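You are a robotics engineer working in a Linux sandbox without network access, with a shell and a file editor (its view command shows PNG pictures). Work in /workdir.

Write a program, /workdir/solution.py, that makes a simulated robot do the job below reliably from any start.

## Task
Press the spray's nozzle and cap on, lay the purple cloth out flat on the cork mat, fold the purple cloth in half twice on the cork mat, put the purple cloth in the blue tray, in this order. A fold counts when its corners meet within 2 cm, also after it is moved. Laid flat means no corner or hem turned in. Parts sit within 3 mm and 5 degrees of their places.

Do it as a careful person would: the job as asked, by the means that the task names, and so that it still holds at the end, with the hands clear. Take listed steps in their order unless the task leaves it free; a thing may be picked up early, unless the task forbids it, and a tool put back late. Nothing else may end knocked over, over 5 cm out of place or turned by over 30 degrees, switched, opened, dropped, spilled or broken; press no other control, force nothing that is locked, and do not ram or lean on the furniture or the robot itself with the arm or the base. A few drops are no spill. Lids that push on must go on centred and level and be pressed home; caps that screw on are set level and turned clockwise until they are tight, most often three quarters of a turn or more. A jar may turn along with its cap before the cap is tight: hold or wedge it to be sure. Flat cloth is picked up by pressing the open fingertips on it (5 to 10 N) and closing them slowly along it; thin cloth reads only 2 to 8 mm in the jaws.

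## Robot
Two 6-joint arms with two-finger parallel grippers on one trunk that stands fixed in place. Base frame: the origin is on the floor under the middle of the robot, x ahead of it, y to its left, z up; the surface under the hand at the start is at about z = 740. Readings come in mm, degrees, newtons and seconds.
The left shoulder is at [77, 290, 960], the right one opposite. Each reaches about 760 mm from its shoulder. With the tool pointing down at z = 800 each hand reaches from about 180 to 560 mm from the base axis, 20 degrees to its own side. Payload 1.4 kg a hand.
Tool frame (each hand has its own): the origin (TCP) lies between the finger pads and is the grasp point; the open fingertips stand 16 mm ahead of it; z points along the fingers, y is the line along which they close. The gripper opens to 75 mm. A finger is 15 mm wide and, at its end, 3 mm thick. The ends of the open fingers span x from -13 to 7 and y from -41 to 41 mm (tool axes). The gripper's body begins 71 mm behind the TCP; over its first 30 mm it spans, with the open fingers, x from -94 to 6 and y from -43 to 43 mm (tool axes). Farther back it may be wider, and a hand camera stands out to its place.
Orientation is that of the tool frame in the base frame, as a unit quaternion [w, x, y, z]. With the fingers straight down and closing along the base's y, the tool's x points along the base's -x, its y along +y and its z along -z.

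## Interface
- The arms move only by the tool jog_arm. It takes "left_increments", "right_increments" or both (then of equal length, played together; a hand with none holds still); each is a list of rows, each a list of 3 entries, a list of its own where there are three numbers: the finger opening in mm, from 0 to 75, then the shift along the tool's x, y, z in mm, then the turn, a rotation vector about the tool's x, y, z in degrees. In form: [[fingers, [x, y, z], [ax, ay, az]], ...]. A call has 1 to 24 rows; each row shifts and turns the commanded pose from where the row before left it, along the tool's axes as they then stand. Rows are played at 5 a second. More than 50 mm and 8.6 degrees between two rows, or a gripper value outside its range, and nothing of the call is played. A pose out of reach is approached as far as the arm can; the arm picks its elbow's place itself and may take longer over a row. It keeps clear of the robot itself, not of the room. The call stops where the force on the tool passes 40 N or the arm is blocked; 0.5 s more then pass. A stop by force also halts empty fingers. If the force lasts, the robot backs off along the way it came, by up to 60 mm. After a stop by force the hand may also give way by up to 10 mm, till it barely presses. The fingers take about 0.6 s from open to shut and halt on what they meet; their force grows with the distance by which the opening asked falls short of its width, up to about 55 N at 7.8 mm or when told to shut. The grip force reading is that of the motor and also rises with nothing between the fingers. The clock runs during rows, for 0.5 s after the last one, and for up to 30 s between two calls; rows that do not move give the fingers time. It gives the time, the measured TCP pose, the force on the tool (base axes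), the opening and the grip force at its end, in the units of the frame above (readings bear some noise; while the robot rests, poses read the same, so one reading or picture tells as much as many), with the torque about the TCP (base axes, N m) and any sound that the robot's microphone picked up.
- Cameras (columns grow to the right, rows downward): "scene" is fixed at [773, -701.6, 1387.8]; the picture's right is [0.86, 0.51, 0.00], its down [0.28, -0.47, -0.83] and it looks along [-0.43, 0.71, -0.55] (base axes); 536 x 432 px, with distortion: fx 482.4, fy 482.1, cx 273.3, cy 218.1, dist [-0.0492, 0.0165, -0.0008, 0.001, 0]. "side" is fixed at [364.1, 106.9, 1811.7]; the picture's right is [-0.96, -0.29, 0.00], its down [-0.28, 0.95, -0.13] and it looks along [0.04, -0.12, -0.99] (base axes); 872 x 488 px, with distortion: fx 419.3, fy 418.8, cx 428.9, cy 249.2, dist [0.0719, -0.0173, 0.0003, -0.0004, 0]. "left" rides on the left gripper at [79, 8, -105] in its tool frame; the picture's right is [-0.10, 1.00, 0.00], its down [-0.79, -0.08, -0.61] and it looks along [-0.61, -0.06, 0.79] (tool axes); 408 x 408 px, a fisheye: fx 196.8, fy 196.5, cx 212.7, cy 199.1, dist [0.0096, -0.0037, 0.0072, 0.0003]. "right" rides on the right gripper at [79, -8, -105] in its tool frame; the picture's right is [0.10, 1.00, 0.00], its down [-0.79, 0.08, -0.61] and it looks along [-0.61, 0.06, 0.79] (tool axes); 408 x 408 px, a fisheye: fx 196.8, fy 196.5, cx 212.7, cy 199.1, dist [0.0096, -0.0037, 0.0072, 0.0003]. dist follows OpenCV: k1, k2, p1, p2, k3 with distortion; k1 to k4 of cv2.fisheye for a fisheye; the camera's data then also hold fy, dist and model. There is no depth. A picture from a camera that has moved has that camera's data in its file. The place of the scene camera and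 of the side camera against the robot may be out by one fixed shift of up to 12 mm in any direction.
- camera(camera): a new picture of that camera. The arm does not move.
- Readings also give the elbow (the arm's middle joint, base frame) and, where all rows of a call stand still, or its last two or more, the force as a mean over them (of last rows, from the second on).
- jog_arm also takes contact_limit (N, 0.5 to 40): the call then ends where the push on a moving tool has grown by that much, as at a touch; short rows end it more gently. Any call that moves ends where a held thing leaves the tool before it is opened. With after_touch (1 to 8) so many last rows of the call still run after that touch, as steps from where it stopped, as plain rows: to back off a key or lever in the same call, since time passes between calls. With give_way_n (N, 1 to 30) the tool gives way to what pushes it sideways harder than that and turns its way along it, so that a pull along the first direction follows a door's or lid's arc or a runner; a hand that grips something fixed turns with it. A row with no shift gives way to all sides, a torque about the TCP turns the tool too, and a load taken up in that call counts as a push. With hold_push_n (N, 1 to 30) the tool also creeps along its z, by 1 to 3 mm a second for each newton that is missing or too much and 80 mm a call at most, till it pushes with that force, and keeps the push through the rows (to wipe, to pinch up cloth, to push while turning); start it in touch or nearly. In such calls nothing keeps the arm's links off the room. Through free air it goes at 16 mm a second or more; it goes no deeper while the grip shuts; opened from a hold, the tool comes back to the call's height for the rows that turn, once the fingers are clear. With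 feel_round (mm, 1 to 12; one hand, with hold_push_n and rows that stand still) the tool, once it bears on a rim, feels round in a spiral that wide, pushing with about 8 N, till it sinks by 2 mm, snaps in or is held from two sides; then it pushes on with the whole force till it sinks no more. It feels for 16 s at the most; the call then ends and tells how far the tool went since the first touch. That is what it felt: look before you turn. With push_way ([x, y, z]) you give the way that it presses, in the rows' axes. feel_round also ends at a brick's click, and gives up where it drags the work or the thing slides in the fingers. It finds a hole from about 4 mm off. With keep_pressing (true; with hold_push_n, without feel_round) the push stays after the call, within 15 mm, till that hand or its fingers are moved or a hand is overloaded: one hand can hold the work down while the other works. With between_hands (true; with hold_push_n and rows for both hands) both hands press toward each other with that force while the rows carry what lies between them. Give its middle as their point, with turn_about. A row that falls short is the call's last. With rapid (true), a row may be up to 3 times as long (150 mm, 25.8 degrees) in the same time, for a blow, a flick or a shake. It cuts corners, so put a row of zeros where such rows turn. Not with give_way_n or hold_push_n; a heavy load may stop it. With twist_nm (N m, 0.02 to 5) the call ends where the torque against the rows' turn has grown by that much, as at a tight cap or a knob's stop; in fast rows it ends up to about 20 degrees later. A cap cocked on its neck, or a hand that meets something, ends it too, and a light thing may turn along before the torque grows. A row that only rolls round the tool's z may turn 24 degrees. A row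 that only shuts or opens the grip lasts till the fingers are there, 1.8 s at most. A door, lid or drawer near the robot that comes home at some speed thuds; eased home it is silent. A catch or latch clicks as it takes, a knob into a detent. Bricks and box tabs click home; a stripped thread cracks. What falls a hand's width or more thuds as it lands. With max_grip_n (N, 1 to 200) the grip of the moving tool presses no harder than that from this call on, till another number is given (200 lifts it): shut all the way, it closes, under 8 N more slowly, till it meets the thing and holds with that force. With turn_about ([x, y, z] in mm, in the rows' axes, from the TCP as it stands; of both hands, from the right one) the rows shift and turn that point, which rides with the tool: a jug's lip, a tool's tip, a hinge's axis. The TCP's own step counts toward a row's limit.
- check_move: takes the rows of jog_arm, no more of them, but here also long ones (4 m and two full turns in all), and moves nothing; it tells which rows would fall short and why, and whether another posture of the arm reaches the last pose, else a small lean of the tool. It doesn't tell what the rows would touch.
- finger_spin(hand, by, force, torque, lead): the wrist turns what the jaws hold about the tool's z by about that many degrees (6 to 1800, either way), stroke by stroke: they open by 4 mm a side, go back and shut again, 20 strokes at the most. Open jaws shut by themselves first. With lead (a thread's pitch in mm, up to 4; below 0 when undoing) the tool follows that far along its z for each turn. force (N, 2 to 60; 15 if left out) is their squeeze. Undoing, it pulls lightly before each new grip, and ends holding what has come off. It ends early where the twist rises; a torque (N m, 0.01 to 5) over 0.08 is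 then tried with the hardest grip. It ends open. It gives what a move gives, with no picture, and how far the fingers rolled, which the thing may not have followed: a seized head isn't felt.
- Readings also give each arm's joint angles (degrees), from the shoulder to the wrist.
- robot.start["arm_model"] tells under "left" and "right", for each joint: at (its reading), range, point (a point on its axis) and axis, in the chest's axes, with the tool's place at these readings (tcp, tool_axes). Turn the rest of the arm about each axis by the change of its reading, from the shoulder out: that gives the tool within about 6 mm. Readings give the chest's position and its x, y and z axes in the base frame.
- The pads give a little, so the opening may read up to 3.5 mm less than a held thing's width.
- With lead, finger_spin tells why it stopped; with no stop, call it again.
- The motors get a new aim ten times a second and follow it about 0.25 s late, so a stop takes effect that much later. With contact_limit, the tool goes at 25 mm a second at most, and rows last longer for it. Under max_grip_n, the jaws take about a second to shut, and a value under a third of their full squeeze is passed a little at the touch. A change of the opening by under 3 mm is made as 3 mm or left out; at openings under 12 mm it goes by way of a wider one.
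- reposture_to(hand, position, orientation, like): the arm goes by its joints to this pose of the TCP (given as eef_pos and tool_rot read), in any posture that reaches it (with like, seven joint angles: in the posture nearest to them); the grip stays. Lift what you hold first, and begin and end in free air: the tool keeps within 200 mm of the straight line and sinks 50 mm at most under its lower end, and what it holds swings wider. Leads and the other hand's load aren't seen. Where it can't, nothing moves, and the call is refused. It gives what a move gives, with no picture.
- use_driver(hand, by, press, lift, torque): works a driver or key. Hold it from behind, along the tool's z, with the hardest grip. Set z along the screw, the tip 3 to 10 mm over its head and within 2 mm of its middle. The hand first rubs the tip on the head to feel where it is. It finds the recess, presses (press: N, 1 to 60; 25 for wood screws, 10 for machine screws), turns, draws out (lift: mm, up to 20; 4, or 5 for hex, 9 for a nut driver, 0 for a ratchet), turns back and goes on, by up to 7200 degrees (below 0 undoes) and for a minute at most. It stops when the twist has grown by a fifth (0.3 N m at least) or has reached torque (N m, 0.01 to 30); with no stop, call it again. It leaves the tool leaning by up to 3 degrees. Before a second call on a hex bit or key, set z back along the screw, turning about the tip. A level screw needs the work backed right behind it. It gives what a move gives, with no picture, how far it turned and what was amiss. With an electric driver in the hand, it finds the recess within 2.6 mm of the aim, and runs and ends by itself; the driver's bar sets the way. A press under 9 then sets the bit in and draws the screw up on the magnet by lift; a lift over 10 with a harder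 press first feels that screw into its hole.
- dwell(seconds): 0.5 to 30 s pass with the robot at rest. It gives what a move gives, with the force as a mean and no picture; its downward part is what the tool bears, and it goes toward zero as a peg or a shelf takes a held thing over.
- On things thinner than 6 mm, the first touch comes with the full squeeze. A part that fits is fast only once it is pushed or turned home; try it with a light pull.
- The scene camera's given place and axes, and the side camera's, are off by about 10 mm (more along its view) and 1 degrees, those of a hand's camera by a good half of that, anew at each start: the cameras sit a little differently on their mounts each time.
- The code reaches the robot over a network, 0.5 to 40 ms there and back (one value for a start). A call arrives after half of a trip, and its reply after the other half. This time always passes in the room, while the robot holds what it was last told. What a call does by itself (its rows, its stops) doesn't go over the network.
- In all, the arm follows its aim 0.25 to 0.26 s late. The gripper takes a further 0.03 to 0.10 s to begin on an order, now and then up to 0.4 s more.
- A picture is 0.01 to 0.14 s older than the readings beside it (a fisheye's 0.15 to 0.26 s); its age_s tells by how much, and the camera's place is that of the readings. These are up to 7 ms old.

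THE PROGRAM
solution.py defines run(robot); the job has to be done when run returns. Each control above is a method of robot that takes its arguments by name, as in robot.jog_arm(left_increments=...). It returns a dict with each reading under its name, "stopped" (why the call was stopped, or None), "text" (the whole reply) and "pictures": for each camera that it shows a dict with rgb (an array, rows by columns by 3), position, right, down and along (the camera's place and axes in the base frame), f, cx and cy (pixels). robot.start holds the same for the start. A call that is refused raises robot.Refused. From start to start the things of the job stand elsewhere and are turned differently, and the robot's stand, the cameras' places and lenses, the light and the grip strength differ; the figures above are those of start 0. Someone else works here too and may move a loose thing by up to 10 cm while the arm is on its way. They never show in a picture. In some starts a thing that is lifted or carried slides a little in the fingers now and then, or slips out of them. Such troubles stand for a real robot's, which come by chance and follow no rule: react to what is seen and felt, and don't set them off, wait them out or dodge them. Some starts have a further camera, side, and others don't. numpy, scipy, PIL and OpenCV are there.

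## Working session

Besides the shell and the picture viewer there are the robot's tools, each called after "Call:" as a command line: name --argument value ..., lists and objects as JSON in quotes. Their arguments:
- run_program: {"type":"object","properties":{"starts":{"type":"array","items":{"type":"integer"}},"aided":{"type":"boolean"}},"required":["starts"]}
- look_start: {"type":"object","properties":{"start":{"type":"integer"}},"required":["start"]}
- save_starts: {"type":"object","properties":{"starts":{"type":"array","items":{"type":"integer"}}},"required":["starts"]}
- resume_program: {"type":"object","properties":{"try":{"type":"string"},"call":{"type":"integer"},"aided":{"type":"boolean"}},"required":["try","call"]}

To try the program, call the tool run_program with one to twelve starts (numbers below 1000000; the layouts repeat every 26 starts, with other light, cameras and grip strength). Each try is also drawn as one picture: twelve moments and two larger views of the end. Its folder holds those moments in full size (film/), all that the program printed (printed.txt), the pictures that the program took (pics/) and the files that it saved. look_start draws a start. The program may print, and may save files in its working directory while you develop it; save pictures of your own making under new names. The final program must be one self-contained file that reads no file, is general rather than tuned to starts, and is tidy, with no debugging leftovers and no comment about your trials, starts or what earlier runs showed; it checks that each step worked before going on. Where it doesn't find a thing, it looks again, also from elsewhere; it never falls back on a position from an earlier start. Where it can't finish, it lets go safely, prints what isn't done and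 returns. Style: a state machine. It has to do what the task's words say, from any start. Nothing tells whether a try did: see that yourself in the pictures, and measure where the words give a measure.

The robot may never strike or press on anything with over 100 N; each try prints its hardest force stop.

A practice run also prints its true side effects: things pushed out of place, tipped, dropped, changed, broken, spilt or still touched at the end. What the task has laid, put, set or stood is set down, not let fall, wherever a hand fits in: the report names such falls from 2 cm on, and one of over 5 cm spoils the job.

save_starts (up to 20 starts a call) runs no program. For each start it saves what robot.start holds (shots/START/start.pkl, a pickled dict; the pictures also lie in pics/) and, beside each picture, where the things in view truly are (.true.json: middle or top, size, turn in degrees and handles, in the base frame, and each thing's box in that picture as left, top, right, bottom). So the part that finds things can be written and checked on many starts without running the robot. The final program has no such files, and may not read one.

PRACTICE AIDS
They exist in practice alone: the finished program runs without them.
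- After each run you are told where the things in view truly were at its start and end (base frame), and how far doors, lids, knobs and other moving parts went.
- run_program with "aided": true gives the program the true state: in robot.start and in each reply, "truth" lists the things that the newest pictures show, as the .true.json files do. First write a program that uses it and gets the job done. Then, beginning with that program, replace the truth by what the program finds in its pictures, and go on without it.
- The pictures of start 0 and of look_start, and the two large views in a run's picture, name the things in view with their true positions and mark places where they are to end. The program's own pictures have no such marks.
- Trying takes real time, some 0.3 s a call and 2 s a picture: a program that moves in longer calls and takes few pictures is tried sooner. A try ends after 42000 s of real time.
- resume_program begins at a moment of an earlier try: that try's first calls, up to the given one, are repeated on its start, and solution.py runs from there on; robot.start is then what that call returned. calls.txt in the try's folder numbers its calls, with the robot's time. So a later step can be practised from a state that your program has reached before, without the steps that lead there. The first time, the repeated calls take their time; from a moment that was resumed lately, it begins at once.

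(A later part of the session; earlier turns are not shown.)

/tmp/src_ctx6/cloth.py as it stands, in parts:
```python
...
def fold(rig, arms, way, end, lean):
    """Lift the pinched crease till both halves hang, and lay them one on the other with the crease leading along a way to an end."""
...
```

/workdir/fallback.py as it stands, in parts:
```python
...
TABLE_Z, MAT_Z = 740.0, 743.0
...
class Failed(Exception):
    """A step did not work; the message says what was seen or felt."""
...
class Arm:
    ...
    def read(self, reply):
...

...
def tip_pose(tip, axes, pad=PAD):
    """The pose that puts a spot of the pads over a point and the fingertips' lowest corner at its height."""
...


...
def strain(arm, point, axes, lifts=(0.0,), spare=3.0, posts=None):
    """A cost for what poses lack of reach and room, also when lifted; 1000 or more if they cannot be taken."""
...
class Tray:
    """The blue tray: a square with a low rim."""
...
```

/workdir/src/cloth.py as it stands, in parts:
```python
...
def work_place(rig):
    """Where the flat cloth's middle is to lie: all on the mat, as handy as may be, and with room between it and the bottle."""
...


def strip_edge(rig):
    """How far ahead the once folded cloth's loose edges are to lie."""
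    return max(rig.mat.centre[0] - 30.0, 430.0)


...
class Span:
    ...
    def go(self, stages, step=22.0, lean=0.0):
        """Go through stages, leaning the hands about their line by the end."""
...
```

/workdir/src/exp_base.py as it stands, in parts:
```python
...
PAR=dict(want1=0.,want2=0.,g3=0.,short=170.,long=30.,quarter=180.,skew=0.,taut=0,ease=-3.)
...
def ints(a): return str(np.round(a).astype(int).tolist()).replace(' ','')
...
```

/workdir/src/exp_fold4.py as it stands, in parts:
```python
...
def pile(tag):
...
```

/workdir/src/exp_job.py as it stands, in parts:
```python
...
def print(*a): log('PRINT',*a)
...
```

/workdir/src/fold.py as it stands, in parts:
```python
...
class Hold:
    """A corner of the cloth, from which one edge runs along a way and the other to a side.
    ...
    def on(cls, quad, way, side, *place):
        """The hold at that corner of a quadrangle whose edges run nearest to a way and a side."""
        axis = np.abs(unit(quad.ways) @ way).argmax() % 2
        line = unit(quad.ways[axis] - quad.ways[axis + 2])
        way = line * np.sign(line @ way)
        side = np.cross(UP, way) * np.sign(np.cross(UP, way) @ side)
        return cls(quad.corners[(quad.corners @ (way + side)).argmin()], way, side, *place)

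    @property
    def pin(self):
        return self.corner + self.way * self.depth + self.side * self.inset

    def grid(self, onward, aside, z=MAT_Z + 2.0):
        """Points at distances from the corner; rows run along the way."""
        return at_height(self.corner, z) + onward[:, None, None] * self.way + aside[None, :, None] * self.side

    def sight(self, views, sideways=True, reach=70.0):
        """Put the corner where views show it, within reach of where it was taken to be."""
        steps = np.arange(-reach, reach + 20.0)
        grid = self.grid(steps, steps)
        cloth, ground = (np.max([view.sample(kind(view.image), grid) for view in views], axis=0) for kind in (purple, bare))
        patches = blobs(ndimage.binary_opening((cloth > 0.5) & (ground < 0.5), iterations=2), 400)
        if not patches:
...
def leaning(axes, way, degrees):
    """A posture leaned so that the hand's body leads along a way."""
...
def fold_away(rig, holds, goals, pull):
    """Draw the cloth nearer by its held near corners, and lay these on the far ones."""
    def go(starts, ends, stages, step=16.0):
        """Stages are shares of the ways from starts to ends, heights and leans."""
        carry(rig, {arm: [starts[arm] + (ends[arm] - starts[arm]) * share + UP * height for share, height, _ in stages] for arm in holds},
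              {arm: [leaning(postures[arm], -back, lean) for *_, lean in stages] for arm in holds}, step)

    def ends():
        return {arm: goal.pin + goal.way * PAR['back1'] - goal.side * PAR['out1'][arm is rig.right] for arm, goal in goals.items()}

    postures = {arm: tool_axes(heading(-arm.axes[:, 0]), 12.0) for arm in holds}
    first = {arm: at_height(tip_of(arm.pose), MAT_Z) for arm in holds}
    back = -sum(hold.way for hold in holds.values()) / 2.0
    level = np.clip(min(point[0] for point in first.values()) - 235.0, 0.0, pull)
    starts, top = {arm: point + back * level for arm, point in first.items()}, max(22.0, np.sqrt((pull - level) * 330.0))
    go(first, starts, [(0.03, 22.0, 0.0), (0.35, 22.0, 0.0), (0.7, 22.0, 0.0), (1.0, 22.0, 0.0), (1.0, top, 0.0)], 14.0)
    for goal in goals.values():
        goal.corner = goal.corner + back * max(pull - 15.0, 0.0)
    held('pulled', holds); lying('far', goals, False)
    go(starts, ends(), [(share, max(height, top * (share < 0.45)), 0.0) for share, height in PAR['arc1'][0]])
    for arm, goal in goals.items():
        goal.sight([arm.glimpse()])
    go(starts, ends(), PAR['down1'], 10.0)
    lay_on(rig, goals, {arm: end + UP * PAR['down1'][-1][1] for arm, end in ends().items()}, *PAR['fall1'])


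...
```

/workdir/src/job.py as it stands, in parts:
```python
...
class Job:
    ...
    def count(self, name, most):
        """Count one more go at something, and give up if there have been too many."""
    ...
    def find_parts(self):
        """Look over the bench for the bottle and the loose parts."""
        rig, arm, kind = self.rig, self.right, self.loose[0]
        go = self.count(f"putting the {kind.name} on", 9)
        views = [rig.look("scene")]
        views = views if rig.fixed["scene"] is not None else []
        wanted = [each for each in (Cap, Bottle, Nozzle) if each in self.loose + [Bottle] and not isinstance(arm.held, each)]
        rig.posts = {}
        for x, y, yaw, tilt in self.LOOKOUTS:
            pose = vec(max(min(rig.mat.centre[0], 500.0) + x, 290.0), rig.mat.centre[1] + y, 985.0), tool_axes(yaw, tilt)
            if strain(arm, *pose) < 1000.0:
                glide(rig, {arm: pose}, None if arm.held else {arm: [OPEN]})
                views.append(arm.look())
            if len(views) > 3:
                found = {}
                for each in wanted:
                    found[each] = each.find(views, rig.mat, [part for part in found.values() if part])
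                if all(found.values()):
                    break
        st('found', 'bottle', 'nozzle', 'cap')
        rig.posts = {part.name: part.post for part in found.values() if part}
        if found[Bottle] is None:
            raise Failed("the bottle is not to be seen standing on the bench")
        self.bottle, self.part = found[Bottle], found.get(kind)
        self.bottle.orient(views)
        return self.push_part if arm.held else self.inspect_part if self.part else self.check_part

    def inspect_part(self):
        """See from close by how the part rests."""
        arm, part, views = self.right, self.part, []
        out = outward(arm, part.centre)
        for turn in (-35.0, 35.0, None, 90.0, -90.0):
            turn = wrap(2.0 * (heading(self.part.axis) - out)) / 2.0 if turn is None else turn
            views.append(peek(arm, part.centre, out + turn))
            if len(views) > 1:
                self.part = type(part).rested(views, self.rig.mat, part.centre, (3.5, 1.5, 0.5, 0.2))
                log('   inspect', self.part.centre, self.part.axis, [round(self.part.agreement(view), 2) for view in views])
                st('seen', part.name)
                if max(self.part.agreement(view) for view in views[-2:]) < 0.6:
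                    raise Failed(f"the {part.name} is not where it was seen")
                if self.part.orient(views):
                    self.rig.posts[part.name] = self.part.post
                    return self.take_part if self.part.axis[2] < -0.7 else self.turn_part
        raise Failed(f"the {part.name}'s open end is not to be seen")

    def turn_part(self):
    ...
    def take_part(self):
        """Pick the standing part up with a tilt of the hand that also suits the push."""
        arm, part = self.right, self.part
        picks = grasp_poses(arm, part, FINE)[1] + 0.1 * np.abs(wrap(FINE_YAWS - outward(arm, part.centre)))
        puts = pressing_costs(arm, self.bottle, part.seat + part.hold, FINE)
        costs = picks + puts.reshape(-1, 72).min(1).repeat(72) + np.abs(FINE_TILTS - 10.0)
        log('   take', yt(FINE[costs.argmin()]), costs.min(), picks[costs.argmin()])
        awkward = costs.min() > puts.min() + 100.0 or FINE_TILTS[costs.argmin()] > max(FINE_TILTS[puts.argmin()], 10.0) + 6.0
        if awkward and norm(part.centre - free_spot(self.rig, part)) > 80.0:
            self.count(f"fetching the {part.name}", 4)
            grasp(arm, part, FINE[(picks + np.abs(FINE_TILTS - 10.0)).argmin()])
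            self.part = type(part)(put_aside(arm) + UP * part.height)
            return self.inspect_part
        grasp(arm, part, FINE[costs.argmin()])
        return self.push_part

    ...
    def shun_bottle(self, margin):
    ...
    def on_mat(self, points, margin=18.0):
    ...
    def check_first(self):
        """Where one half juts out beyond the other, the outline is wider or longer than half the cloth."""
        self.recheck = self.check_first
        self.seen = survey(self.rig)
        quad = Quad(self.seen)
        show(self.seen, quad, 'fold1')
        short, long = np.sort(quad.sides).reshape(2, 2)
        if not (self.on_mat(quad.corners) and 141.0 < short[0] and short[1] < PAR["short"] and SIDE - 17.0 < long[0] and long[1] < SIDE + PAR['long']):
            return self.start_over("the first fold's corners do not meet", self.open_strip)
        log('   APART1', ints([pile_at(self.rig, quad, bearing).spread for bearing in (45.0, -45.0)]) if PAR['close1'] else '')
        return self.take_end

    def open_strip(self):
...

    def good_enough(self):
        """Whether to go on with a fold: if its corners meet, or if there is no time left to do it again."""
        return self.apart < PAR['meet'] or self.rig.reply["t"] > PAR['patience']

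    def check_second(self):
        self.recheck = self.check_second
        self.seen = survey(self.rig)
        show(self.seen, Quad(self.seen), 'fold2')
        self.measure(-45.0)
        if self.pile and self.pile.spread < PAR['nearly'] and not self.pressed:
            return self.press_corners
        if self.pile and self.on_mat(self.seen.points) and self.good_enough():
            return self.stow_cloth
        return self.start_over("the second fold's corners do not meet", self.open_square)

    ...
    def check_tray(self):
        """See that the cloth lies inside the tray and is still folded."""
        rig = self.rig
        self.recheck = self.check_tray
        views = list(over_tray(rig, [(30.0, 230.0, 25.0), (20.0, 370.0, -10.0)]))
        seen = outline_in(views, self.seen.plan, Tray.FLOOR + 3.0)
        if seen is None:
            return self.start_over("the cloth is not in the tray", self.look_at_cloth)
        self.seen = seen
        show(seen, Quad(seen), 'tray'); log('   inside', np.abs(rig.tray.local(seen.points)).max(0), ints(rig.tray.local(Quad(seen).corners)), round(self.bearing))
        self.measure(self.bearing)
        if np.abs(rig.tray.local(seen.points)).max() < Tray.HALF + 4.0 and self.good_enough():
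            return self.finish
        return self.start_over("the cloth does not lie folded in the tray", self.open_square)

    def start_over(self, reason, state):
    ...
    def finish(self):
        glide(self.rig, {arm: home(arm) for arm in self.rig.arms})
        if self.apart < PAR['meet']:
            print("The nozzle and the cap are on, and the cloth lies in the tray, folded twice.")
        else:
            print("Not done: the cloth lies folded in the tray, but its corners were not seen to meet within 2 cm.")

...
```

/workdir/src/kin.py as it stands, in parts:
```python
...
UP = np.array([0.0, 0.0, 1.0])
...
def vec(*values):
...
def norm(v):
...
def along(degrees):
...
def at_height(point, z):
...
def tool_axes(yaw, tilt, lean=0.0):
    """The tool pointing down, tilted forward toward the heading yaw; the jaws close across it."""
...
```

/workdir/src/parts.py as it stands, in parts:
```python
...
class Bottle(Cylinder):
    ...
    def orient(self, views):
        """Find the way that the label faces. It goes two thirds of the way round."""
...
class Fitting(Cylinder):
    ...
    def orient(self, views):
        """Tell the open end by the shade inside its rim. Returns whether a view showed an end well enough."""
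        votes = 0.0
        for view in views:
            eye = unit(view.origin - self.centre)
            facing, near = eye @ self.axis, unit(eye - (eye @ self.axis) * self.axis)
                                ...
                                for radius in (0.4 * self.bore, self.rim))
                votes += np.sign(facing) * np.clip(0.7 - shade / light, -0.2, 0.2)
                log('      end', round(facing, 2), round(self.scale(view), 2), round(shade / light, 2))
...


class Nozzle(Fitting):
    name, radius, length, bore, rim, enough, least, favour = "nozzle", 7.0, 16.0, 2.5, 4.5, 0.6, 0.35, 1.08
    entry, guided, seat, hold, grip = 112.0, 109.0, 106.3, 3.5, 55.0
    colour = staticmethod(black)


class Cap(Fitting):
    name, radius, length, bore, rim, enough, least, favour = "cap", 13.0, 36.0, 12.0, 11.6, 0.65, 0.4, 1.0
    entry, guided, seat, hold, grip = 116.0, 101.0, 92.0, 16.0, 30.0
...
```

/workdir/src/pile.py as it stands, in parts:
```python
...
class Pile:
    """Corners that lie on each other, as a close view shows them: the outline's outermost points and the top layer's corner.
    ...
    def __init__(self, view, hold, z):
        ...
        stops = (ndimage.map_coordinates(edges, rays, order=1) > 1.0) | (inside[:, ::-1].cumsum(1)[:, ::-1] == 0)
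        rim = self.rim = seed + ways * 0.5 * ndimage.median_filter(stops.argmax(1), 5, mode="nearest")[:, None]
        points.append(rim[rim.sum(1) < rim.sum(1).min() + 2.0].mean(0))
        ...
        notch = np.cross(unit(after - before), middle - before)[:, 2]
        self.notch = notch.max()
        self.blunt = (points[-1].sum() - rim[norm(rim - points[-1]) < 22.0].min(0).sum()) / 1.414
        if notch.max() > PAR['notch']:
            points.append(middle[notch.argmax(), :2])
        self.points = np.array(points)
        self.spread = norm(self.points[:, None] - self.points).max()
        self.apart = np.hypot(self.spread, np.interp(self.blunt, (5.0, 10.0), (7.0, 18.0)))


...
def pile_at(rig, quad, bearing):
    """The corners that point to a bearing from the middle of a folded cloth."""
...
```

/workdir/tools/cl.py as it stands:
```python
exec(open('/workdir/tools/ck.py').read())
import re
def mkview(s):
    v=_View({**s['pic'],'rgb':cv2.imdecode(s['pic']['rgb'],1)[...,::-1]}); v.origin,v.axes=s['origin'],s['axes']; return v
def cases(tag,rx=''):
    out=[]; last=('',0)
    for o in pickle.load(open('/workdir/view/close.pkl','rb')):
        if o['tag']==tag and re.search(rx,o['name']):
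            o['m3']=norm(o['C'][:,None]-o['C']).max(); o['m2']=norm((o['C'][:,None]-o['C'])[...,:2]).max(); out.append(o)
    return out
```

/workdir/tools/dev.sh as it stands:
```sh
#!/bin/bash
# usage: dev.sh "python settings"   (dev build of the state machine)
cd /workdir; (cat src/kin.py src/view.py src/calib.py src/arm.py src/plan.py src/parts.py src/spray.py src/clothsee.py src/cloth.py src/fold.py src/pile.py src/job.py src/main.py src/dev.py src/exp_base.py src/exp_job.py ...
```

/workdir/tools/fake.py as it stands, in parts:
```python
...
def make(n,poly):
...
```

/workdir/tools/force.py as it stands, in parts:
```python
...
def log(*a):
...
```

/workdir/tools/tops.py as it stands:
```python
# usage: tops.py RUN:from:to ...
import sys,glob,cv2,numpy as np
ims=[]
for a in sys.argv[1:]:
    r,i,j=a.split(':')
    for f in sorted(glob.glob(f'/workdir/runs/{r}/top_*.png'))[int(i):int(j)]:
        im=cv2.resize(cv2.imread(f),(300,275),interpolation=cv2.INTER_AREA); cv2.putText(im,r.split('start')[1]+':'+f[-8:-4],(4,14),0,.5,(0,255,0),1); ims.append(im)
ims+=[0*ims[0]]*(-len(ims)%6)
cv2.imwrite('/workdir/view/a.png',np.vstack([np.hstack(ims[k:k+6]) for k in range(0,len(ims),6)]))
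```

```bash
cd /workdir && for d in runs/139_* runs/140_*; do awk -v s=${d#runs/} '/STATE stow/{p=1} /  inside/{if(p)print s,$0;p=0}' $d/dev.txt; done | cut -c1-130; cat > tools/p1.py <<'E'
exec(open('/workdir/tools/cl.py').read()); exec(open('/workdir/src/pile.py').read())
import re
R=[]
for o in cases('fold1',''):
    if 'mount' not in o or len(o['mount'])<4: continue
    run,rest=o['name'].split('/'); s,n=rest.split(':')
    G=[eval(l.split('GOALS')[1]) for l in open(f'/workdir/runs/{run}_start{s}/dev.txt') if 'GOALS' in l and int(re.match(r'\[(\d+)',l)[1])<=int(n)][-1]
    for k,vs in enumerate(o['views'][:2]):
        v=mkview(vs); top,bot=(o['C'][1],o['C'][0]) if k==0 else (o['C'][2],o['C'][3]); g=G[k]
        way,side=vec(*g[2:4],0),vec(*g[4:6],0); c=top if top@(way+side)<bot@(way+side) else bot
        h=Hold(at_height(c,743.),way,side,0.); res=[]
        try:
          for notch in (2.,99.):
            PAR['notch']=notch; p=Pile(v,h,750.); res.append(p.spread)
        except Failed: continue
        gp=np.array([(vec(*g[:2],743)-h.corner)@way,(vec(*g[:2],743)-h.corner)@side])+35
        P=np.vstack([p.points,gp]); d=top-bot
        R.append((k,norm(d[:2]),o['name'],d@way,d@side,d[2],*res,norm(P[:,None]-P).max(),*(p.points[-1]-gp),p.blunt))
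for k in (0,1):
    print('LR'[k],'true2D way side z | est, no notch, +goal | top-goal | blunt')
    for r in sorted(r for r in R if r[0]==k): print('%3d %-12s %4d%4d%4d | %3d%3d%3d | %4d%4d | %d'%r[1:])
E
tools/py tools/p1.py
```

```text
139_start1 [301]    inside [88.3 90.7] [[-57,-92],[89,-39],[45,96],[-93,49]] -121
139_start1 [584]    inside [113.8 101.5] [[-37,-91],[117,-28],[47,106],[-90,37]] -121
139_start13 [510]    inside [ 89.5 105.5] [[-67,-79],[73,-38],[55,106],[-93,73]] -127
139_start17 [868]    inside [87.  86.2] [[-80,-93],[76,-46],[42,89],[-89,66]] -120
139_start18 [332]    inside [ 86.4 104.5] [[-65,-70],[84,-45],[65,104],[-84,70]] -125
139_start23 [953]    inside [ 95.1 101.5] [[-50,-107],[95,-40],[41,89],[-94,45]] -126
139_start3 [785]    inside [89.8 95.3] [[-87,-68],[60,-57],[57,92],[-89,94]] -126
140_start61 [800]    inside [ 90.5 107.3] [[-62,-72],[90,-39],[70,107],[-90,71]] -123
140_start61 [1168]    inside [ 92.4 107.7] [[-54,-81],[90,-31],[60,111],[-90,67]] -123
140_start72 [865]    inside [112.7  96.5] [[-27,-95],[113,-32],[53,100],[-86,40]] -125
140_start76 [686]    inside [ 82.6 110.2] [[-72,-71],[77,-42],[65,105],[-85,89]] -124
140_start76 [908]    inside [106.2  99. ] [[-31,-99],[108,-32],[52,100],[-88,39]] -125
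L true2D way side z | est, no notch, +goal | top-goal | blunt
  3 139/23:611      3   0  12 |  18 18 20 |   10   0 | 4
  4 139/23:883      0   4   0 |  24 15 18 |    9   3 | 6
  5 139/3:500       4   3   3 |   6  6  7 |    6   0 | 2
  5 139/6:766       5   2   8 |  28  7  8 |    5   6 | 6
  7 139/23:233      5   4   8 |   8  8 11 |   10   4 | 6
  7 139/21:807      3  -6  -2 |  23 23 23 |   13   2 | 2
  8 139/1:231      -5   6   8 |  33 18 18 |    7   4 | 2
  9 139/18:238      7   5   9 |  22 10 13 |   13  -2 | 7
  9 139/21:589      9   3 -13 |  33 33 35 |   18   5 | 1
  9 139/6:379      -4   8   9 |  30 23 23 |   14  -8 | 3
  9 139/23:389      9   3   1 |  10 10 13 |   12   3 | 9
 10 139/10:534     10   1  -2 |  24 24 24 |    9   0 | 5
 10 139/5:851      -8  -6   6 |  24 24 26 |   11   1 | 4
 12 139/13:417     11   5  14 |  29 17 24 |   23  -6 | 10
 12 139/18:447      8   9   9 |  19 16 18 |    9  -1 | 6
 13 139/18:650      6  11  13 |  16 16 20 |   13  -3 | 10
 14 139/3:667      13   6  -2 |  17 17 17 |   17   0 | 4
 14 139/17:770     10  10   3 |  27 16 19 |   18   7 | 6
 15 139/10:842      6  13   4 |  17 17 18 |   11  14 | 5
 15 139/6:670      14   5  11 |  48 48 53 |   41  34 | 0
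 16 139/17:561      2  16   3 |  22 22 22 |   -5  20 | 10
 17 139/0:693      12  12  18 |  36 36 36 |   -1  17 | 1
 19 139/21:655     14  12  13 |  22 16 16 |   14   0 | 11
 19 139/6:221      15  11  12 |  22 19 24 |   24  -3 | 5
 19 139/21:491     14  13  12 |  16 16 16 |   15   3 | 10
 19 139/2:886      12  15   1 |  16 16 18 |   17  -6 | 1
 20 139/1:487      20   4   0 |  52 52 52 |   35  38 | 2
 20 139/3:872       8  18  10 |  24 12 15 |   12   8 | 10
 21 139/3:188     -10  19   3 |  27 19 19 |    1   8 | 6
 22 139/17:320    -17  14   0 |  22 22 22 |  -11   7 | 6
 23 139/0:848     -19  13 -12 |  49 49 49 |   -7  22 | 0
 31 139/0:439     -27  14   6 |  33 33 33 |  -24  11 | 1
 41 139/3:971       9  40  25 |  20 20 21 |   19  10 | 4
 41 139/18:852     26  32   0 |  25 25 29 |   28   6 | 6
R true2D way side z | est, no notch, +goal | top-goal | blunt
  1 139/23:883      0   1   9 |  17 17 25 |    9  -4 | 5
  1 139/18:238     -1   0   9 |  22  4  9 |    5  -2 | 3
  3 139/13:417     -2  -1  11 |   5  5 11 |    6  -6 | 3
  4 139/10:534      0   4  10 |   6  6 10 |    6   0 | 3
  4 139/18:447      4   0   7 |   5  5 14 |   13  -5 | 6
  5 139/23:233      4  -2  11 |  11 11 16 |   12  -4 | 4
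  5 139/6:221       5  -1  14 |  20 20 20 |   12  -6 | 4
  5 139/3:188       5  -2   1 |  16 16 18 |    7   0 | 4
  6 139/17:561     -2  -5   4 |  18  1  6 |    3  -3 | 3
  6 139/3:971      -2   6  26 |  21 21 21 |   12   0 | 2
  7 139/17:770     -7   0  12 |  35 35 35 |   -7  -1 | 2
  7 139/21:491      6   1   0 |  20  5  9 |    6  -5 | 1
  7 139/3:872      -6  -1   8 |   4  4  6 |   -3   0 | 2
  7 139/1:231       6  -4   0 |   8  8 11 |    9  -4 | 1
  8 139/23:611      6   4  10 |  23 23 23 |   15  -8 | 10
  8 139/17:320      4   7  11 |  12 10 10 |    8   2 | 12
  9 139/21:655      2  -8  -2 |  20 20 20 |   13   0 | 6
  9 139/3:667       7   5  -9 |  31 31 33 |   18   1 | 6
 10 139/6:379       9  -4  -2 |  28 12 15 |   14  -3 | 6
 11 139/18:650    -10   4  16 |  20 12 19 |   18  -5 | 7
 11 139/3:500      10   4  17 |  12 12 12 |    8   4 | 12
 11 139/6:766      11  -3   6 |  13 13 13 |   11  -5 | 3
 13 139/5:851      13  -1   8 |  15 15 18 |   18  -2 | 5
 15 139/2:886      14   1   2 |  24 24 24 |   22   0 | 1
 15 139/0:848      12   9   7 |  18 16 19 |   12  -7 | 6
 17 139/0:439     -10  14  12 |  26 26 26 |   -3   0 | 11
 18 139/1:487      16   8   2 |  27 27 28 |   21  -7 | 9
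 19 139/18:852    -16  10  19 |  34 34 34 |    0   5 | 2
 19 139/21:807     17   8   9 |  22 22 26 |   25  -3 | 6
 23 139/21:589     20  10   9 |  24 24 29 |   29  -4 | 9
 24 139/23:389    -22   9   0 |  23 23 23 |  -19   8 | 4
 24 139/10:842     23  -5  12 |  31 31 31 |   25 -13 | 5
 26 139/0:693     -25   6  -1 |  38 38 38 |  -19   6 | 3
 51 139/6:670      51   5  15 |  27 27 32 |   30  -4 | 3
```

```bash
cd /workdir && tools/py tools/cz.py '140_*' && MAX=27 tools/py tools/pw.py fold2,tray "notch=2." "notch=3.5" "notch=99." "notch=2.,ex='apart'" "notch=99.,ex='apart'" "ex='blunt'" | cut -c1-330; cat runs/*/dev.txt 2>/dev/null | awk '/  seen \[/{k=$3; t=$NF} /      end /{print k,t,$5}' | tr -d "[]()'," | awk '{b=int($3*10); c[$1" "($2>135?"down":$2>45?"lying":"up")" "b]++} END{for(k in c)print k,c[k]}' | sort -k1,2 -k3n | awk '{k=$1" "$2; if(k!=p)printf "\n%s: ",k; p=k; printf "%s:%s ",$3,$4}'
```

```text
188 {'fold1': 91, 'tray': 12, 'fold2': 85}
61  1 61  1 61 61 19 19 61  4 76 13 18  7 23 23  6  4 18  6 10 10 66 18 13 18 61 66  9 61 13 61  9 76 66 18 23 17 23 76 17 15 61 72 17 72 17  6 72 76  4 17 23 15  7  1 11 16 60  4 56 59 54  7  3  3 16  3 11  1 16
 7 10 10 11 11 11 12 12 12 13 13 13 14 14 14 14 14 14 15 15 15 15 15 15 15 16 16 16 16 17 17 17 18 18 18 19 19 20 20 20 20 21 21 21 21 21 22 22 22 23 23 23 23 23 23 24 24 24 24 24 24 25 25 25 25 26 26 26 26 26 26
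13 13 13 14 16 14 20 21 16 18 20 19 14 27 23 16 15 16 18 15 16 15 18 18 21 17 17 23 20 17 25 20 23 18 25 22 20 23 20 21 23 31 32 21 21 22 25 22 23 23 25 23 23 30 31 27 24 32 26 25 25 26 26 25 26 26 30 26 26 29 27

15  9 12  9 16 16 12 13 20 20 10 14 26 17 37 16 12 14 33 12 15 16 19 24 19 22 29 14 14 21 20 18 17 17 26 35 31 23 32 15 30 38 27 11 22  5 22 35  6  6 27 23 20 35 23 24 25 38 43 26 28 38 32  9 19 19 51 19 29 24 40 notch=2.
15  9 12  9 16 16 12 13 20 20 10 14 26 17 37 16 12 14 33 12 15 16 19 24 19 22 20 14 12 21 20 18 17  7 26 35 31 23 32 15 23 21 26 11 22  5 22 35  6  6 27 23 20 22 23 16 25 33 43 26 28 38 32  9 19 19 51 19 29 16 40 notch=3.5
15  9 12  9 16 16 12 13 20 20 10 14 26 17 15 16 12 14 33 12 15 16 19 24 19 22 20 10 12 21 20 18 12  7 26 35 31 23 32 15 23 21 26 11 22  5 22 35  6  6 27 23 20 22 23 16 25 33 43 17 28 38 28  9 19 17 51 18 29 16 40 notch=99.
16 11 13 12 17 17 21 22 22 21 14 15 27 24 38 17 14 16 34 14 16 19 24 25 21 23 30 22 23 26 24 19 25 19 31 39 32 24 32 16 31 39 28 16 23  8 23 37  9  9 33 24 22 36 29 25 26 40 43 31 29 38 36 12 20 21 51 20 30 25 41 notch=2.,ex='apart'
16 11 13 12 17 17 21 22 22 21 14 15 27 24 18 17 14 16 34 14 16 19 24 25 21 23 21 20 21 26 24 19 22 10 31 39 32 24 32 16 24 22 27 16 23  8 23 37  9  9 33 24 22 23 29 17 26 34 43 25 29 38 32 12 20 18 51 19 30 17 41 notch=99.,ex='apart'
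 4  2  3  2  3  4  9 10  6  3  6  4  1 12  5  5  4  3  1  2  5  6  8  1  4  1  5 15 14  8  7  4 13  1  9  9  3  5  3  2  5  4  2  7  4  3  4  7  3  4 13  3  3  1 11  1  4  6  1 13  6  3  8  5  2  2  1  3  4  1  2 ex='blunt'

cap down: 2:2 3:5 4:2 
cap lying: 1:12 2:9 3:29 4:29 5:32 6:33 7:13 8:56 9:56 10:12 
cap up: 8:1 9:26 10:76 11:4 16:1 17:6 18:7 19:5 21:1 
nozzle down: 2:2 
nozzle lying: 1:1 2:4 4:1 5:2 6:4 7:4 8:2 11:3 12:1 
nozzle up: 2:1 5:1 6:12 7:29 8:28 9:59 10:52 11:7 
```

```bash
cd /workdir && cp src/job.py src/job_ctx26.py && cp src/fold.py src/fold_ctx26.py && python3 - <<'E'
def sub(p,*pairs):
    s=open(p).read()
    for a,b in zip(pairs[::2],pairs[1::2]):
        assert s.count(a)==1,(p,a,s.count(a)); s=s.replace(a,b)
    open(p,'w').write(s)
sub('src/fold.py',
'''    """Draw the cloth nearer by its held near corners, and lay these on the far ones."""''',
'''    """Draw the cloth nearer by its held near corners, and lay these on the far ones.

    Where the hands cannot come back far enough, they do the rest of the pull by rising."""''',
'''    starts, top = {arm: point + back * level for arm, point in first.items()}, max(22.0, np.sqrt((pull - level) * 330.0))
    go(first, starts, [''','''    nearest, starts = ({arm: point + back * length for arm, point in first.items()} for length in (level, pull))
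    top = max(22.0, np.sqrt((pull - level) * PAR['lift1']))
    go(first, nearest, [''',
'''[(share, max(height, top * (share < 0.45)), 0.0) for share, height in PAR['arc1'][0]])''',
'''[(share, height, 0.0) for share, height in PAR['arc1'][0] if share * 250.0 > pull - level])''')
sub('src/cloth.py','''    return max(rig.mat.centre[0] - 30.0, 430.0)''','''    return max(rig.mat.centre[0] - 30.0, PAR['edge'])''')
sub('src/parts.py','np.clip(0.7 - shade / light','np.clip(self.dark - shade / light',
'name, radius, length, bore, rim, enough, least, favour = "nozzle", 7.0, 16.0, 2.5, 4.5, 0.6','name, radius, length, bore, rim, dark, enough, least, favour = "nozzle", 7.0, 16.0, 2.5, 4.5, 0.43, 0.6',
'name, radius, length, bore, rim, enough, least, favour = "cap", 13.0, 36.0, 12.0, 11.6, 0.65','name, radius, length, bore, rim, dark, enough, least, favour = "cap", 13.0, 36.0, 12.0, 11.6, 0.72, 0.65')
sub('src/pile.py',
'rim = self.rim = seed','rim = seed',
'''        self.notch = notch.max()
        self.blunt = (points[-1].sum() - rim[norm(rim - points[-1]) < 22.0].min(0).sum()) / 1.414
        if notch.max() > PAR['notch']:
            points.append(middle[notch.argmax(), :2])
        self.points = np.array(points)
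        self.spread = norm(self.points[:, None] - self.points).max()
        self.apart = np.hypot(self.spread, np.interp(self.blunt, (5.0, 10.0), (7.0, 18.0)))
''','''        blunt = (points[-1].sum() - rim[norm(rim - points[-1]) < 22.0].min(0).sum()) / np.sqrt(2.0)
        self.spread = pdist(points).max()
        points += [middle[notch.argmax(), :2]] if notch.max() > PAR['notch'] else []
        self.apart = np.hypot(pdist(points).max(), np.interp(blunt, (5.0, 10.0), (7.0, 17.0)))
''')
sub('src/job.py',
'''                if self.part.orient(views):
                    self.rig.posts[part.name] = self.part.post
                    return self.take_part if self.part.axis[2] < -0.7 else self.turn_part
        raise Failed(f"the {part.name}'s open end is not to be seen")
''','''                if self.part.orient(views):
                    break
        self.rig.posts[part.name] = self.part.post
        return self.take_part if self.part.axis[2] < -0.7 else self.turn_part
''',
'''        """See from close by how the part rests."""''','''        """See from close by how the part rests. If neither end of a lying part shows, one will once it is stood up."""''',
'''        go = self.count(f"putting the {kind.name} on", 9)''','''        self.count(f"putting the {kind.name} on", 16)''',
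'''up", 8)''','''up", 16)''','''{part.name}", 4)''','''{part.name}", 8)''',
'''        log('   APART1', ints([pile_at(self.rig, quad, bearing).spread for bearing in (45.0, -45.0)]) if PAR['close1'] else '')
        return self.take_end
''','''        for bearing, limit in ((-45.0, PAR['meet1']), (45.0, PAR['meet1'] + 8.0)):
            found = pile_at(self.rig, quad, bearing)
            log('   APART1', bearing, round(found.spread))
            if found.spread > limit + self.leniency:
                return self.start_over("the first fold's corners do not meet", self.open_strip)
        return self.take_end
''',
'''        return self.apart < PAR['meet'] or self.rig.reply["t"] > PAR['patience']''','''        return self.apart < PAR['meet'] + self.leniency''',
'''    def good_enough(self):
        """Whether to go on with a fold: if its corners meet, or if there is no time left to do it again."""
''','''    @property
    def leniency(self):
        """How much is added to the limits for a fold. They begin well inside 2 cm, and widen as the time runs out."""
        return np.interp(self.rig.reply["t"] / PAR['patience'], (0.2, 0.6, 0.9, 1.0), (0.0, 2.5, 7.0, 20.0))

    def good_enough(self):
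''',
'''        if self.pile and self.pile.spread < PAR['nearly'] and not self.pressed:
            return self.press_corners
        if self.pile and self.on_mat(self.seen.points) and self.good_enough():
            return self.stow_cloth
''','''        if self.on_mat(self.seen.points) and self.good_enough():
            return self.stow_cloth
        if self.pile and self.pile.spread < PAR['nearly'] and not self.pressed:
            return self.press_corners
''',
'Tray.HALF + 4.0','Tray.HALF + 8.0',
'''        if self.apart < PAR['meet']:
            print''','''        if self.apart < 20.0:
            print''')
open('src/exp_fold5.py','a').write("PAR.update(lift1=310.,edge=508.,ease=-9.,meet1=17.,meet=18.,notch=3.,patience=9000.,track=[(-185,-228,26),(-128,-140,52),(-60,-38,52),(-10,33,42),(20,74,30)])\n")
E
grep -n "^import\|^from" src/*.py | grep -v "exp_\|ctx\|dev" | head; sed -i 's/^from scipy import ndimage.*/&\nfrom scipy.spatial.distance import pdist/' src/kin.py; sed -n '/\[110\] STATE turn_part/,/\[132\] FAILED/p;/\[182\] STATE turn_part/,/\[205\] FAILED/p' runs/140_start59/dev.txt | grep -v "sink" | cut -c1-160; python3 tools/calls.py 140_start59 130 132 | cut -c1-200;  python3 tools/calls.py 140_start59 203 205 | cut -c1-200; cat /tmp/t5.py; cat tools/force.py | tail -22
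```

```text
src/kin.py:1:import itertools
src/kin.py:2:import re
src/kin.py:4:import cv2
src/kin.py:5:import numpy as np
src/kin.py:6:from scipy import ndimage
src/kin.py:7:from scipy.optimize import least_squares
src/kin.py:8:from scipy.spatial.transform import Rotation
[110] STATE turn_part 132.5
[110]    turn nozzle (100, -42) (-59, 48) 66.44 39.5 [-0. -0. -1.]
[113]       close nozzle [ 401.3 -128.8  750. ] 0.98 True
[116]       close nozzle [ 401.9 -127.6  750. ] 0.99 True
[119]       close nozzle [ 402.  -127.9  750. ] 1.0 True
[129]    grasp [ 401.8 -128.2  750. ] 0.98 [-0.4 -0.4  1.5]
[130] STOP jog_arm stopped in row 4 (right hand): the held thing left the tool; the commanded pose is now the measured one
[132] FAILED the fingers missed the nozzle
[182] STATE turn_part 222.7
[182]    turn nozzle (110, -42) (-59, 48) 93.04 45.1 [-0. -0. -1.]
[185]       close nozzle [326.5 -85.  750. ] 0.99 True
[188]       close nozzle [326.4 -84.2 750. ] 1.0 True
[191]       close nozzle [326.  -83.7 750. ] 0.99 True
[202]    grasp [325.7 -83.6 750. ] 0.89 [-0.2 -0.   2.2]
[203] STOP jog_arm stopped in row 4 (right hand): the held thing left the tool; the commanded pose is now the measured one
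[205] FAILED the fingers missed the nozzle
130 153.7 {'r': 4, 'm': 55.0} ('r', [400, -113, 773], [47, 70, 63, 76, 125, -48], 0.0, [0, 0, 2]) stopped in row 4 (right hand): the held thing left the tool; the comma 
131 154.6 {'r': 2} ('r', [400, -113, 773], [47, 70, 63, 76, 125, -48], 0.0, [0, 0, 1])  
203 245.0 {'r': 4, 'm': 55.0} ('r', [321, -66, 774], [61, 64, 76, 72, 122, -44], 1.2, [0, 0, 1]) stopped in row 4 (right hand): the held thing left the tool; the comma 
204 245.9 {'r': 2} ('r', [321, -66, 774], [61, 64, 76, 72, 122, -44], 1.2, [0, -1, 1])  
import sys
sys.argv=['x','1','check_second','quarter']
src=open('/workdir/tools/force.py').read(); exec(src[:src.index('for n in map')])
def mark(tips,u,h): print('   tips',[ints(t[:2]) for t in tips.values()],bool(h))
for n in (2,0,18,3,13,1,10):
    f,job=make(n,[[0,0]]*4); rig=job.rig; m=rig.mat.centre; print('=====',n,m)
    f.poly=rect(work_place(rig)-m,146,146,2); job.shun_bottle(22.)
    job.rig.tray=Tray(m+[195,330,0],0.); job.seen=survey(rig); job.areas=[.9,.9,.9]; job.held_last=[]
    step(job.spread_cloth)
def log(*a):
    if str(a[0]).strip() not in('hover','QUAD','halves','tray'): print(*[np.round(x,1) if isinstance(x,float) else x for x in a])
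def rel(tag,arms,way,wish): print('   ',tag,int(angle_between(arms[0].axes,wish)),end='')
def show(*a): pass
def spy(t): pass
def mark(*a): pass
def rect(c,hx,hy,yaw=0): return (np.array([[hx,hy],[-hx,hy],[-hx,-hy],[hx,-hy]])@rot(2,yaw)[:2,:2].T+c[:2])
_held=held
def held(t,holds):
    _held(t,holds)
    if t=='pulled': f.poly=f.poly+[-(max(f.poly[:,0].max()+m[0]-max(m[0]-30.,PAR['far']),0)-12),0]
    if t=='lifted': pass
_rise=rise
def rise(rig,arms,by=UP*70.):
    _rise(rig,arms,by)
    if abs(by[2]-30.)<.1: f.poly=np.minimum(f.poly,[999,f.poly[:,1].max()-45])
if len(sys.argv)>4: PAR.update(eval(sys.argv[4]))
for n in map(int,sys.argv[1].split(',')):
    f,job=make(n,[[0,0]]*4); rig=job.rig; m=rig.mat.centre; print('=====',n,m)
    f.poly=dict(flat=rect(work_place(rig)-m,148,148,2),strip=rect(np.clip(vec(460.,-70.,743.)-m,[-8,10,0],[8,10,0]),148,73,-28),s52=rect(vec(452.,-27.,743.)-m,148,73,-28),stripy=rect(vec(max(m[0]-18,PAR['far'])-74-m[0],work_place(rig)[1]-m[1],0),74,146,1),stripx=rect(vec(-25,0,0),148,73,-2),
      quarter=rect(vec(max(m[0]-18,PAR['far'])-74-m[0],work_place(rig)[1]-m[1]-73,0),73,73,0))[sys.argv[3]]
    job.rig.tray=Tray(m+[195,330,0],0.); job.seen=survey(rig); job.held_last=[c.point for c in job.seen.corners if (c.point-job.seen.centre)[0]*int(os.environ.get('HELD',0))>0]; [step(getattr(job,n)) for n in sys.argv[2].split(',')]
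```

```bash
cd /workdir && sed -i "s/max(m\[0\]-30.,PAR\['far'\])/strip_edge(rig)/; s/max(m\[0\]-18,PAR\['far'\])/strip_edge(rig)/g" tools/force.py && tools/dev.sh "TMAX=10" && (timeout 250 tools/py tools/force.py 2,7,20,12 fold_first flat "dict(edge=430.)" 2>&1 | grep -v "taken\|pulled\|far l\|down l\|laid l\|rake\|corner\|GOALS" | cut -c1-170 | head -24) & (cd /workdir; sleep 2; timeout 250 tools/py tools/force.py 2,7,20,12,8 fold_first flat 2>&1 | grep -v "taken\|pulled\|far l\|down l\|laid l\|rake\|corner\|GOALS" | cut -c1-170 | head -24 > /tmp/o2); wait; cat /tmp/o2; cd /workdir; timeout 200 tools/py tools/force.py 2,7,20,12,8,13 stow_cloth quarter 2>&1 | grep "==\|>>\|turns\|WARN\|reach\|FAIL\|short" | cut -c1-170 | head -30
```

```text
===== 2 [388. -20. 743.]
    far (-87, 12, 0) (92, 12, 0)
    down (-84, 12, -15) (89, 12, 15)
    laid (-87, 12, 0) (92, 12, 0)
>> fold_first -> check_first cpu 2.9
===== 7 [438. -20. 743.]
    far (-88, 12, 0) (92, 12, 0)
    down (-84, 12, -15) (89, 12, 15)
    laid (-88, 12, 0) (92, 12, 0)
>> fold_first -> check_first cpu 2.8
===== 20 [438.  30. 743.]
    far (-88, 12, 0) (92, 12, 0)
    down (-84, 12, -15) (89, 2, 15)
    laid (-88, 12, 0) (89, 2, 0)
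>> fold_first -> check_first cpu 2.7
===== 12 [488. -20. 743.]
    far (-88, 12, 0) (92, 12, 0)
    down (-84, 12, -15) (89, 12, 15)
    laid (-88, 12, 0) (92, 12, 0)
>> fold_first -> check_first cpu 2.6
===== 2 [388. -20. 743.]
    far (-83, 11, -20) (90, 12, 10)
    down (-84, 12, -15) (91, 12, 5)
    laid (-87, 12, 0) (92, 12, 0)
>> fold_first -> check_first cpu 2.7
===== 7 [438. -20. 743.]
    far (-84, 11, -20) (90, 12, 10)
    down (-84, 12, -15) (91, 12, 5)
    laid (-88, 12, 0) (92, 12, 0)
>> fold_first -> check_first cpu 2.6
===== 20 [438.  30. 743.]
    far (-84, 11, -20) (90, 12, 10)
    down (-85, 12, -15) (90, 2, 5)
   FAKE out of reach right [534.8 -96.3 778.2] -2.6
    laid (-88, 12, 0) (90, 2, 0)
>> fold_first -> check_first cpu 2.8
===== 12 [488. -20. 743.]
    far (-84, 11, -20) (90, 12, 10)
    down (-84, 12, -15) (91, 12, 5)
    laid (-88, 12, 0) (92, 12, 0)
>> fold_first -> check_first cpu 2.9
===== 8 [438. -70. 743.]
    far (-84, 11, -20) (90, 12, 10)
    down (-87, 12, -5) (89, 12, 15)
===== 2 [388. -20. 743.]
   turns [130,117,107,93,82,74,69,65,62,59,58] [40,27,17,3,-8,-16,-21,-25,-17,-8,0]
>> stow_cloth -> check_tray cpu 2.9
===== 7 [438. -20. 743.]
   turns [130,112,91,80,73,68,64,62,60,58,57] [40,22,1,-10,-17,-22,-26,-26,-17,-8,0]
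>> stow_cloth -> check_tray cpu 2.7
===== 20 [438.  30. 743.]
   turns [125,105,89,79,72,67,64,61,59,58,57] [35,15,-1,-11,-18,-23,-26,-26,-17,-8,0]
>> stow_cloth -> check_tray cpu 2.9
===== 12 [488. -20. 743.]
   turns [127,109,89,73,67,64,61,60,59,57,57,56] [37,19,-1,-17,-23,-26,-29,-30,-26,-17,-8,0]
>> stow_cloth -> check_tray cpu 2.7
===== 8 [438. -70. 743.]
   turns [130,112,92,81,73,68,64,62,60,58,57] [40,22,2,-9,-17,-22,-26,-26,-17,-8,0]
>> stow_cloth -> check_tray cpu 2.5
===== 13 [488. -70. 743.]
   turns [125,107,88,72,67,64,61,60,59,57,57,56] [35,17,-2,-18,-23,-26,-29,-30,-26,-17,-8,0]
>> stow_cloth -> check_tray cpu 2.8
```

```bash
cd /workdir && cat > /tmp/t6.py <<'E'
import sys
sys.argv=['x','1','check_second','quarter']
src=open('/workdir/tools/force.py').read(); exec(src[:src.index('for n in map')])
for n in range(26):
    f,job=make(n,[[0,0]]*4); rig=job.rig; m=rig.mat.centre; job.shun_bottle(8.); rig.tray=Tray(m+[195,330,0],0.); out=[]
    for e in (430,460,485,508,535,560):
        if e<m[0]-30: out.append('   -   '); continue
        PAR['edge']=e; y=work_place(rig)[1]-146; way=along(-90.)
        leans=np.arange(PAR['lean2'],-11.,-5.); end=vec(e-14,y+20,MAT_Z)
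        last=np.array([leaning(tool_axes(0.,-3.),way,l) for l in leans]); c=strain(rig.right,*tip_pose(end+UP*15,last))+np.arange(len(leans))*10
        out.append('%3d/%3d'%(leans[c.argmin()],min(c.min(),999)))
    print('%2d'%n,ints(m[:2]),ints(job.bottle.centre[:2]),*out)
E
timeout 400 tools/py /tmp/t6.py 2>&1 | tail -27
```

```text
 0 [438,-20] [486,-245]   5/ 70   0/ 80   5/ 78  20/ 53  30/ 22  35/999
 1 [538,-70] [488,-296]    -       -       -     20/ 56  30/ 20  35/999
 2 [388,-20] [296,-282]  40/  0  40/  0  40/  0  40/  0  40/  0  40/999
 3 [488,-20] [352,-407]    -     40/  0  40/  0  40/  0  40/  0  40/999
 4 [538,-70] [515,-283]    -       -       -      0/ 87  15/ 79  25/999
 5 [488,-20] [431,-272]    -     40/ 19  40/  0  40/  8  40/  4  40/999
 6 [438,-70] [599,-309]  40/  0  40/  0  35/ 19  20/ 43  15/ 65  10/999
 7 [438,-20] [505,-296]  30/ 23  25/ 35  20/ 40  25/ 35  40/  0  40/999
 8 [438,-70] [421,-311]  15/ 58  40/  9  35/ 10  35/ 10  40/  6  40/999
 9 [538,-70] [411,-402]    -       -       -     40/  0  40/  0  40/999
10 [538,-20] [462,-277]    -       -       -     40/  0  40/  0  40/999
11 [488,-20] [593,-276]    -     40/  0  35/ 18  20/ 40  20/ 57  15/999
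12 [488,-20] [421,-286]    -     40/  0  40/  0  40/  0  40/  0  40/999
13 [488,-70] [483,-340]    -     20/ 40  20/ 40  40/ 11  40/  0  40/999
14 [538,-70] [409,-350]    -       -       -     40/  0  40/  0  40/999
15 [438,-70] [508,-316]  20/ 43  15/ 53  10/ 60  15/ 59  30/ 38  40/999
16 [488,-20] [425,-261]    -     40/  8  40/  7  35/ 10  35/ 10  40/999
17 [538,-70] [410,-359]    -       -       -     40/  0  40/  0  40/999
18 [438,30] [549,-191]  25/ 48   0/ 80   5/ 70  30/999  35/999   5/999
19 [488,-70] [672,-320]    -     40/  0  40/  0  40/  0  40/  0  35/999
20 [438,30] [487,-238]  15/ 50  10/ 65  15/ 59  20/ 40  40/  4  35/999
21 [538,-70] [459,-352]    -       -       -     40/  0  40/  0  40/999
22 [538,-70] [429,-356]    -       -       -     40/  0  40/  0  40/999
23 [488,-20] [651,-265]    -     40/  0  40/  0  40/  0  35/ 14  20/999
24 [488,-20] [491,-282]    -     15/ 50  20/ 49  20/ 40  40/  0  40/999
25 [488,-20] [569,-258]    -     25/ 34  15/ 52  10/ 60  35/999   5/999
```

```bash
cd /workdir && tools/py tools/tops.py 140_start56:3:16 140_start74:11:20 140_start54:15:21 2>&1 | tail -3; grep -h "QUAD look\|TRUE look" runs/140_start56/dev.txt | sed -n 7,28p | cut -c1-130;  grep -h "QUAD look\|TRUE look" runs/140_start54/dev.txt | sed -n 31,44p | cut -c1-130
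```

```text
[407]    QUAD look area 0.96 sides [297.7 293.7 276.7 295.7] gaps [6.1 5.  3.  2.3] wob 4.4
[407]    TRUE look 0.96 top 755.0 sides [280. 294. 292. 288.] z [2. 4. 3. 4.]
[447]    QUAD look area 0.91 sides [265.8 293.9 281.9 294. ] gaps [ 2.2  2.9  6.2 10.6] wob 8.1
[447]    TRUE look 0.93 top 760.0 sides [285. 272. 279. 287.] z [4. 8. 4. 5.]
[478]    QUAD look area 0.94 sides [296.2 302.9 267.1 291.1] gaps [6.3 7.4 6.4 9.7] wob 7.1
[478]    TRUE look 0.94 top 771.0 sides [263. 281. 290. 292.] z [ 5. 12.  8.  7.]
[506]    QUAD look area 0.88 sides [264.9 298.1 273.1 285.8] gaps [13.9  2.5 13.9 18.3] wob 15.7
[506]    TRUE look 0.89 top 765.0 sides [287. 266. 245. 243.] z [ 7. 13.  1.  1.]
[536]    QUAD look area 0.97 sides [292.7 294.8 295.5 289.9] gaps [ 6.4  2.  18.1  4.5] wob 13.3
[536]    TRUE look 0.97 top 755.0 sides [284. 282. 284. 285.] z [7. 7. 7. 1.]
[628]    QUAD look area 0.36 sides [169.7 282.  116.4 204.5] gaps [ 7.7 21.   6.4 13.8] wob 9.6
[628]    TRUE look 0.37 top 774.0 sides [254.  48. 143.  89.] z [1. 1. 1. 1.]
[663]    QUAD look area 0.94 sides [293.3 300.2 271.7 290. ] gaps [ 0.4  8.9 11.  11.6] wob 8.4
[663]    TRUE look 0.94 top 760.0 sides [285. 284. 282. 225.] z [ 1.  7.  5. 12.]
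[693]    QUAD look area 0.88 sides [261.4 295.7 283.3 275.5] gaps [ 3.4  7.3 14.9 14.7] wob 10.0
[693]    TRUE look 0.88 top 764.0 sides [286. 256. 273. 251.] z [ 1.  7.  1. 14.]
[726]    QUAD look area 0.93 sides [300.2 293.  268.2 291.3] gaps [ 6.5 12.4  5.4  9.6] wob 8.7
[726]    TRUE look 0.93 top 759.0 sides [278. 283. 282. 244.] z [ 1.  3.  6. 12.]
[755]    QUAD look area 0.82 sides [265.6 285.2 245.6 291.4] gaps [10.  10.  10.7  6.9] wob 9.1
[755]    TRUE look 0.84 top 766.0 sides [259. 276. 244. 254.] z [ 1.  1.  6. 13.]
[787]    QUAD look area 0.91 sides [264.9 275.4 300.6 293.1] gaps [4.5 5.6 7.9 6.1] wob 7.4
[787]    TRUE look 0.92 top 763.0 sides [265. 292. 293. 258.] z [ 1.  1.  1. 12.]
[864]    QUAD look area 0.94 sides [288.5 303.8 297.1 270.1] gaps [25.1 10.9 15.5  5.1] wob 19.6
[864]    TRUE look 0.93 top 768.0 sides [279. 285. 254. 257.] z [1. 1. 9. 2.]
[896]    QUAD look area 0.96 sides [292.2 298.8 289.6 287.6] gaps [14.2  9.6 10.6  1.2] wob 10.5
[896]    TRUE look 0.97 top 756.0 sides [278. 281. 276. 280.] z [ 5. -2.  4. 13.]
[919]    QUAD look area 0.94 sides [296.9 305.4 285.2 273.7] gaps [15.3 11.2 16.4  9.2] wob 11.3
[919]    TRUE look 0.96 top 759.0 sides [276. 267. 268. 281.] z [ 4. -2. 16. 13.]
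[950]    QUAD look area 0.96 sides [295.2 299.  286.7 287.4] gaps [14.8  8.5 11.1  3.7] wob 11.5
[950]    TRUE look 0.98 top 756.0 sides [274. 275. 278. 284.] z [ 6. -2. 12. 13.]
[980]    QUAD look area 0.96 sides [294.6 299.2 286.1 287.9] gaps [ 7.9  7.3 11.4  3.6] wob 8.1
[980]    TRUE look 0.96 top 759.0 sides [278. 284. 277. 287.] z [ 9.  1. 15. 12.]
[1015]    QUAD look area 0.93 sides [268.7 292.  292.  296.2] gaps [ 4.9  0.2 10.2 16.8] wob 11.7
[1015]    TRUE look 0.95 top 755.0 sides [283. 284. 274. 285.] z [1. 1. 8. 5.]
[1045]    QUAD look area 0.97 sides [286.4 296.2 296.6 292.9] gaps [2.1 4.8 4.9 5.6] wob 7.1
[1045]    TRUE look 0.96 top 757.0 sides [294. 287. 284. 289.] z [ 7.  1.  7. 13.]
```

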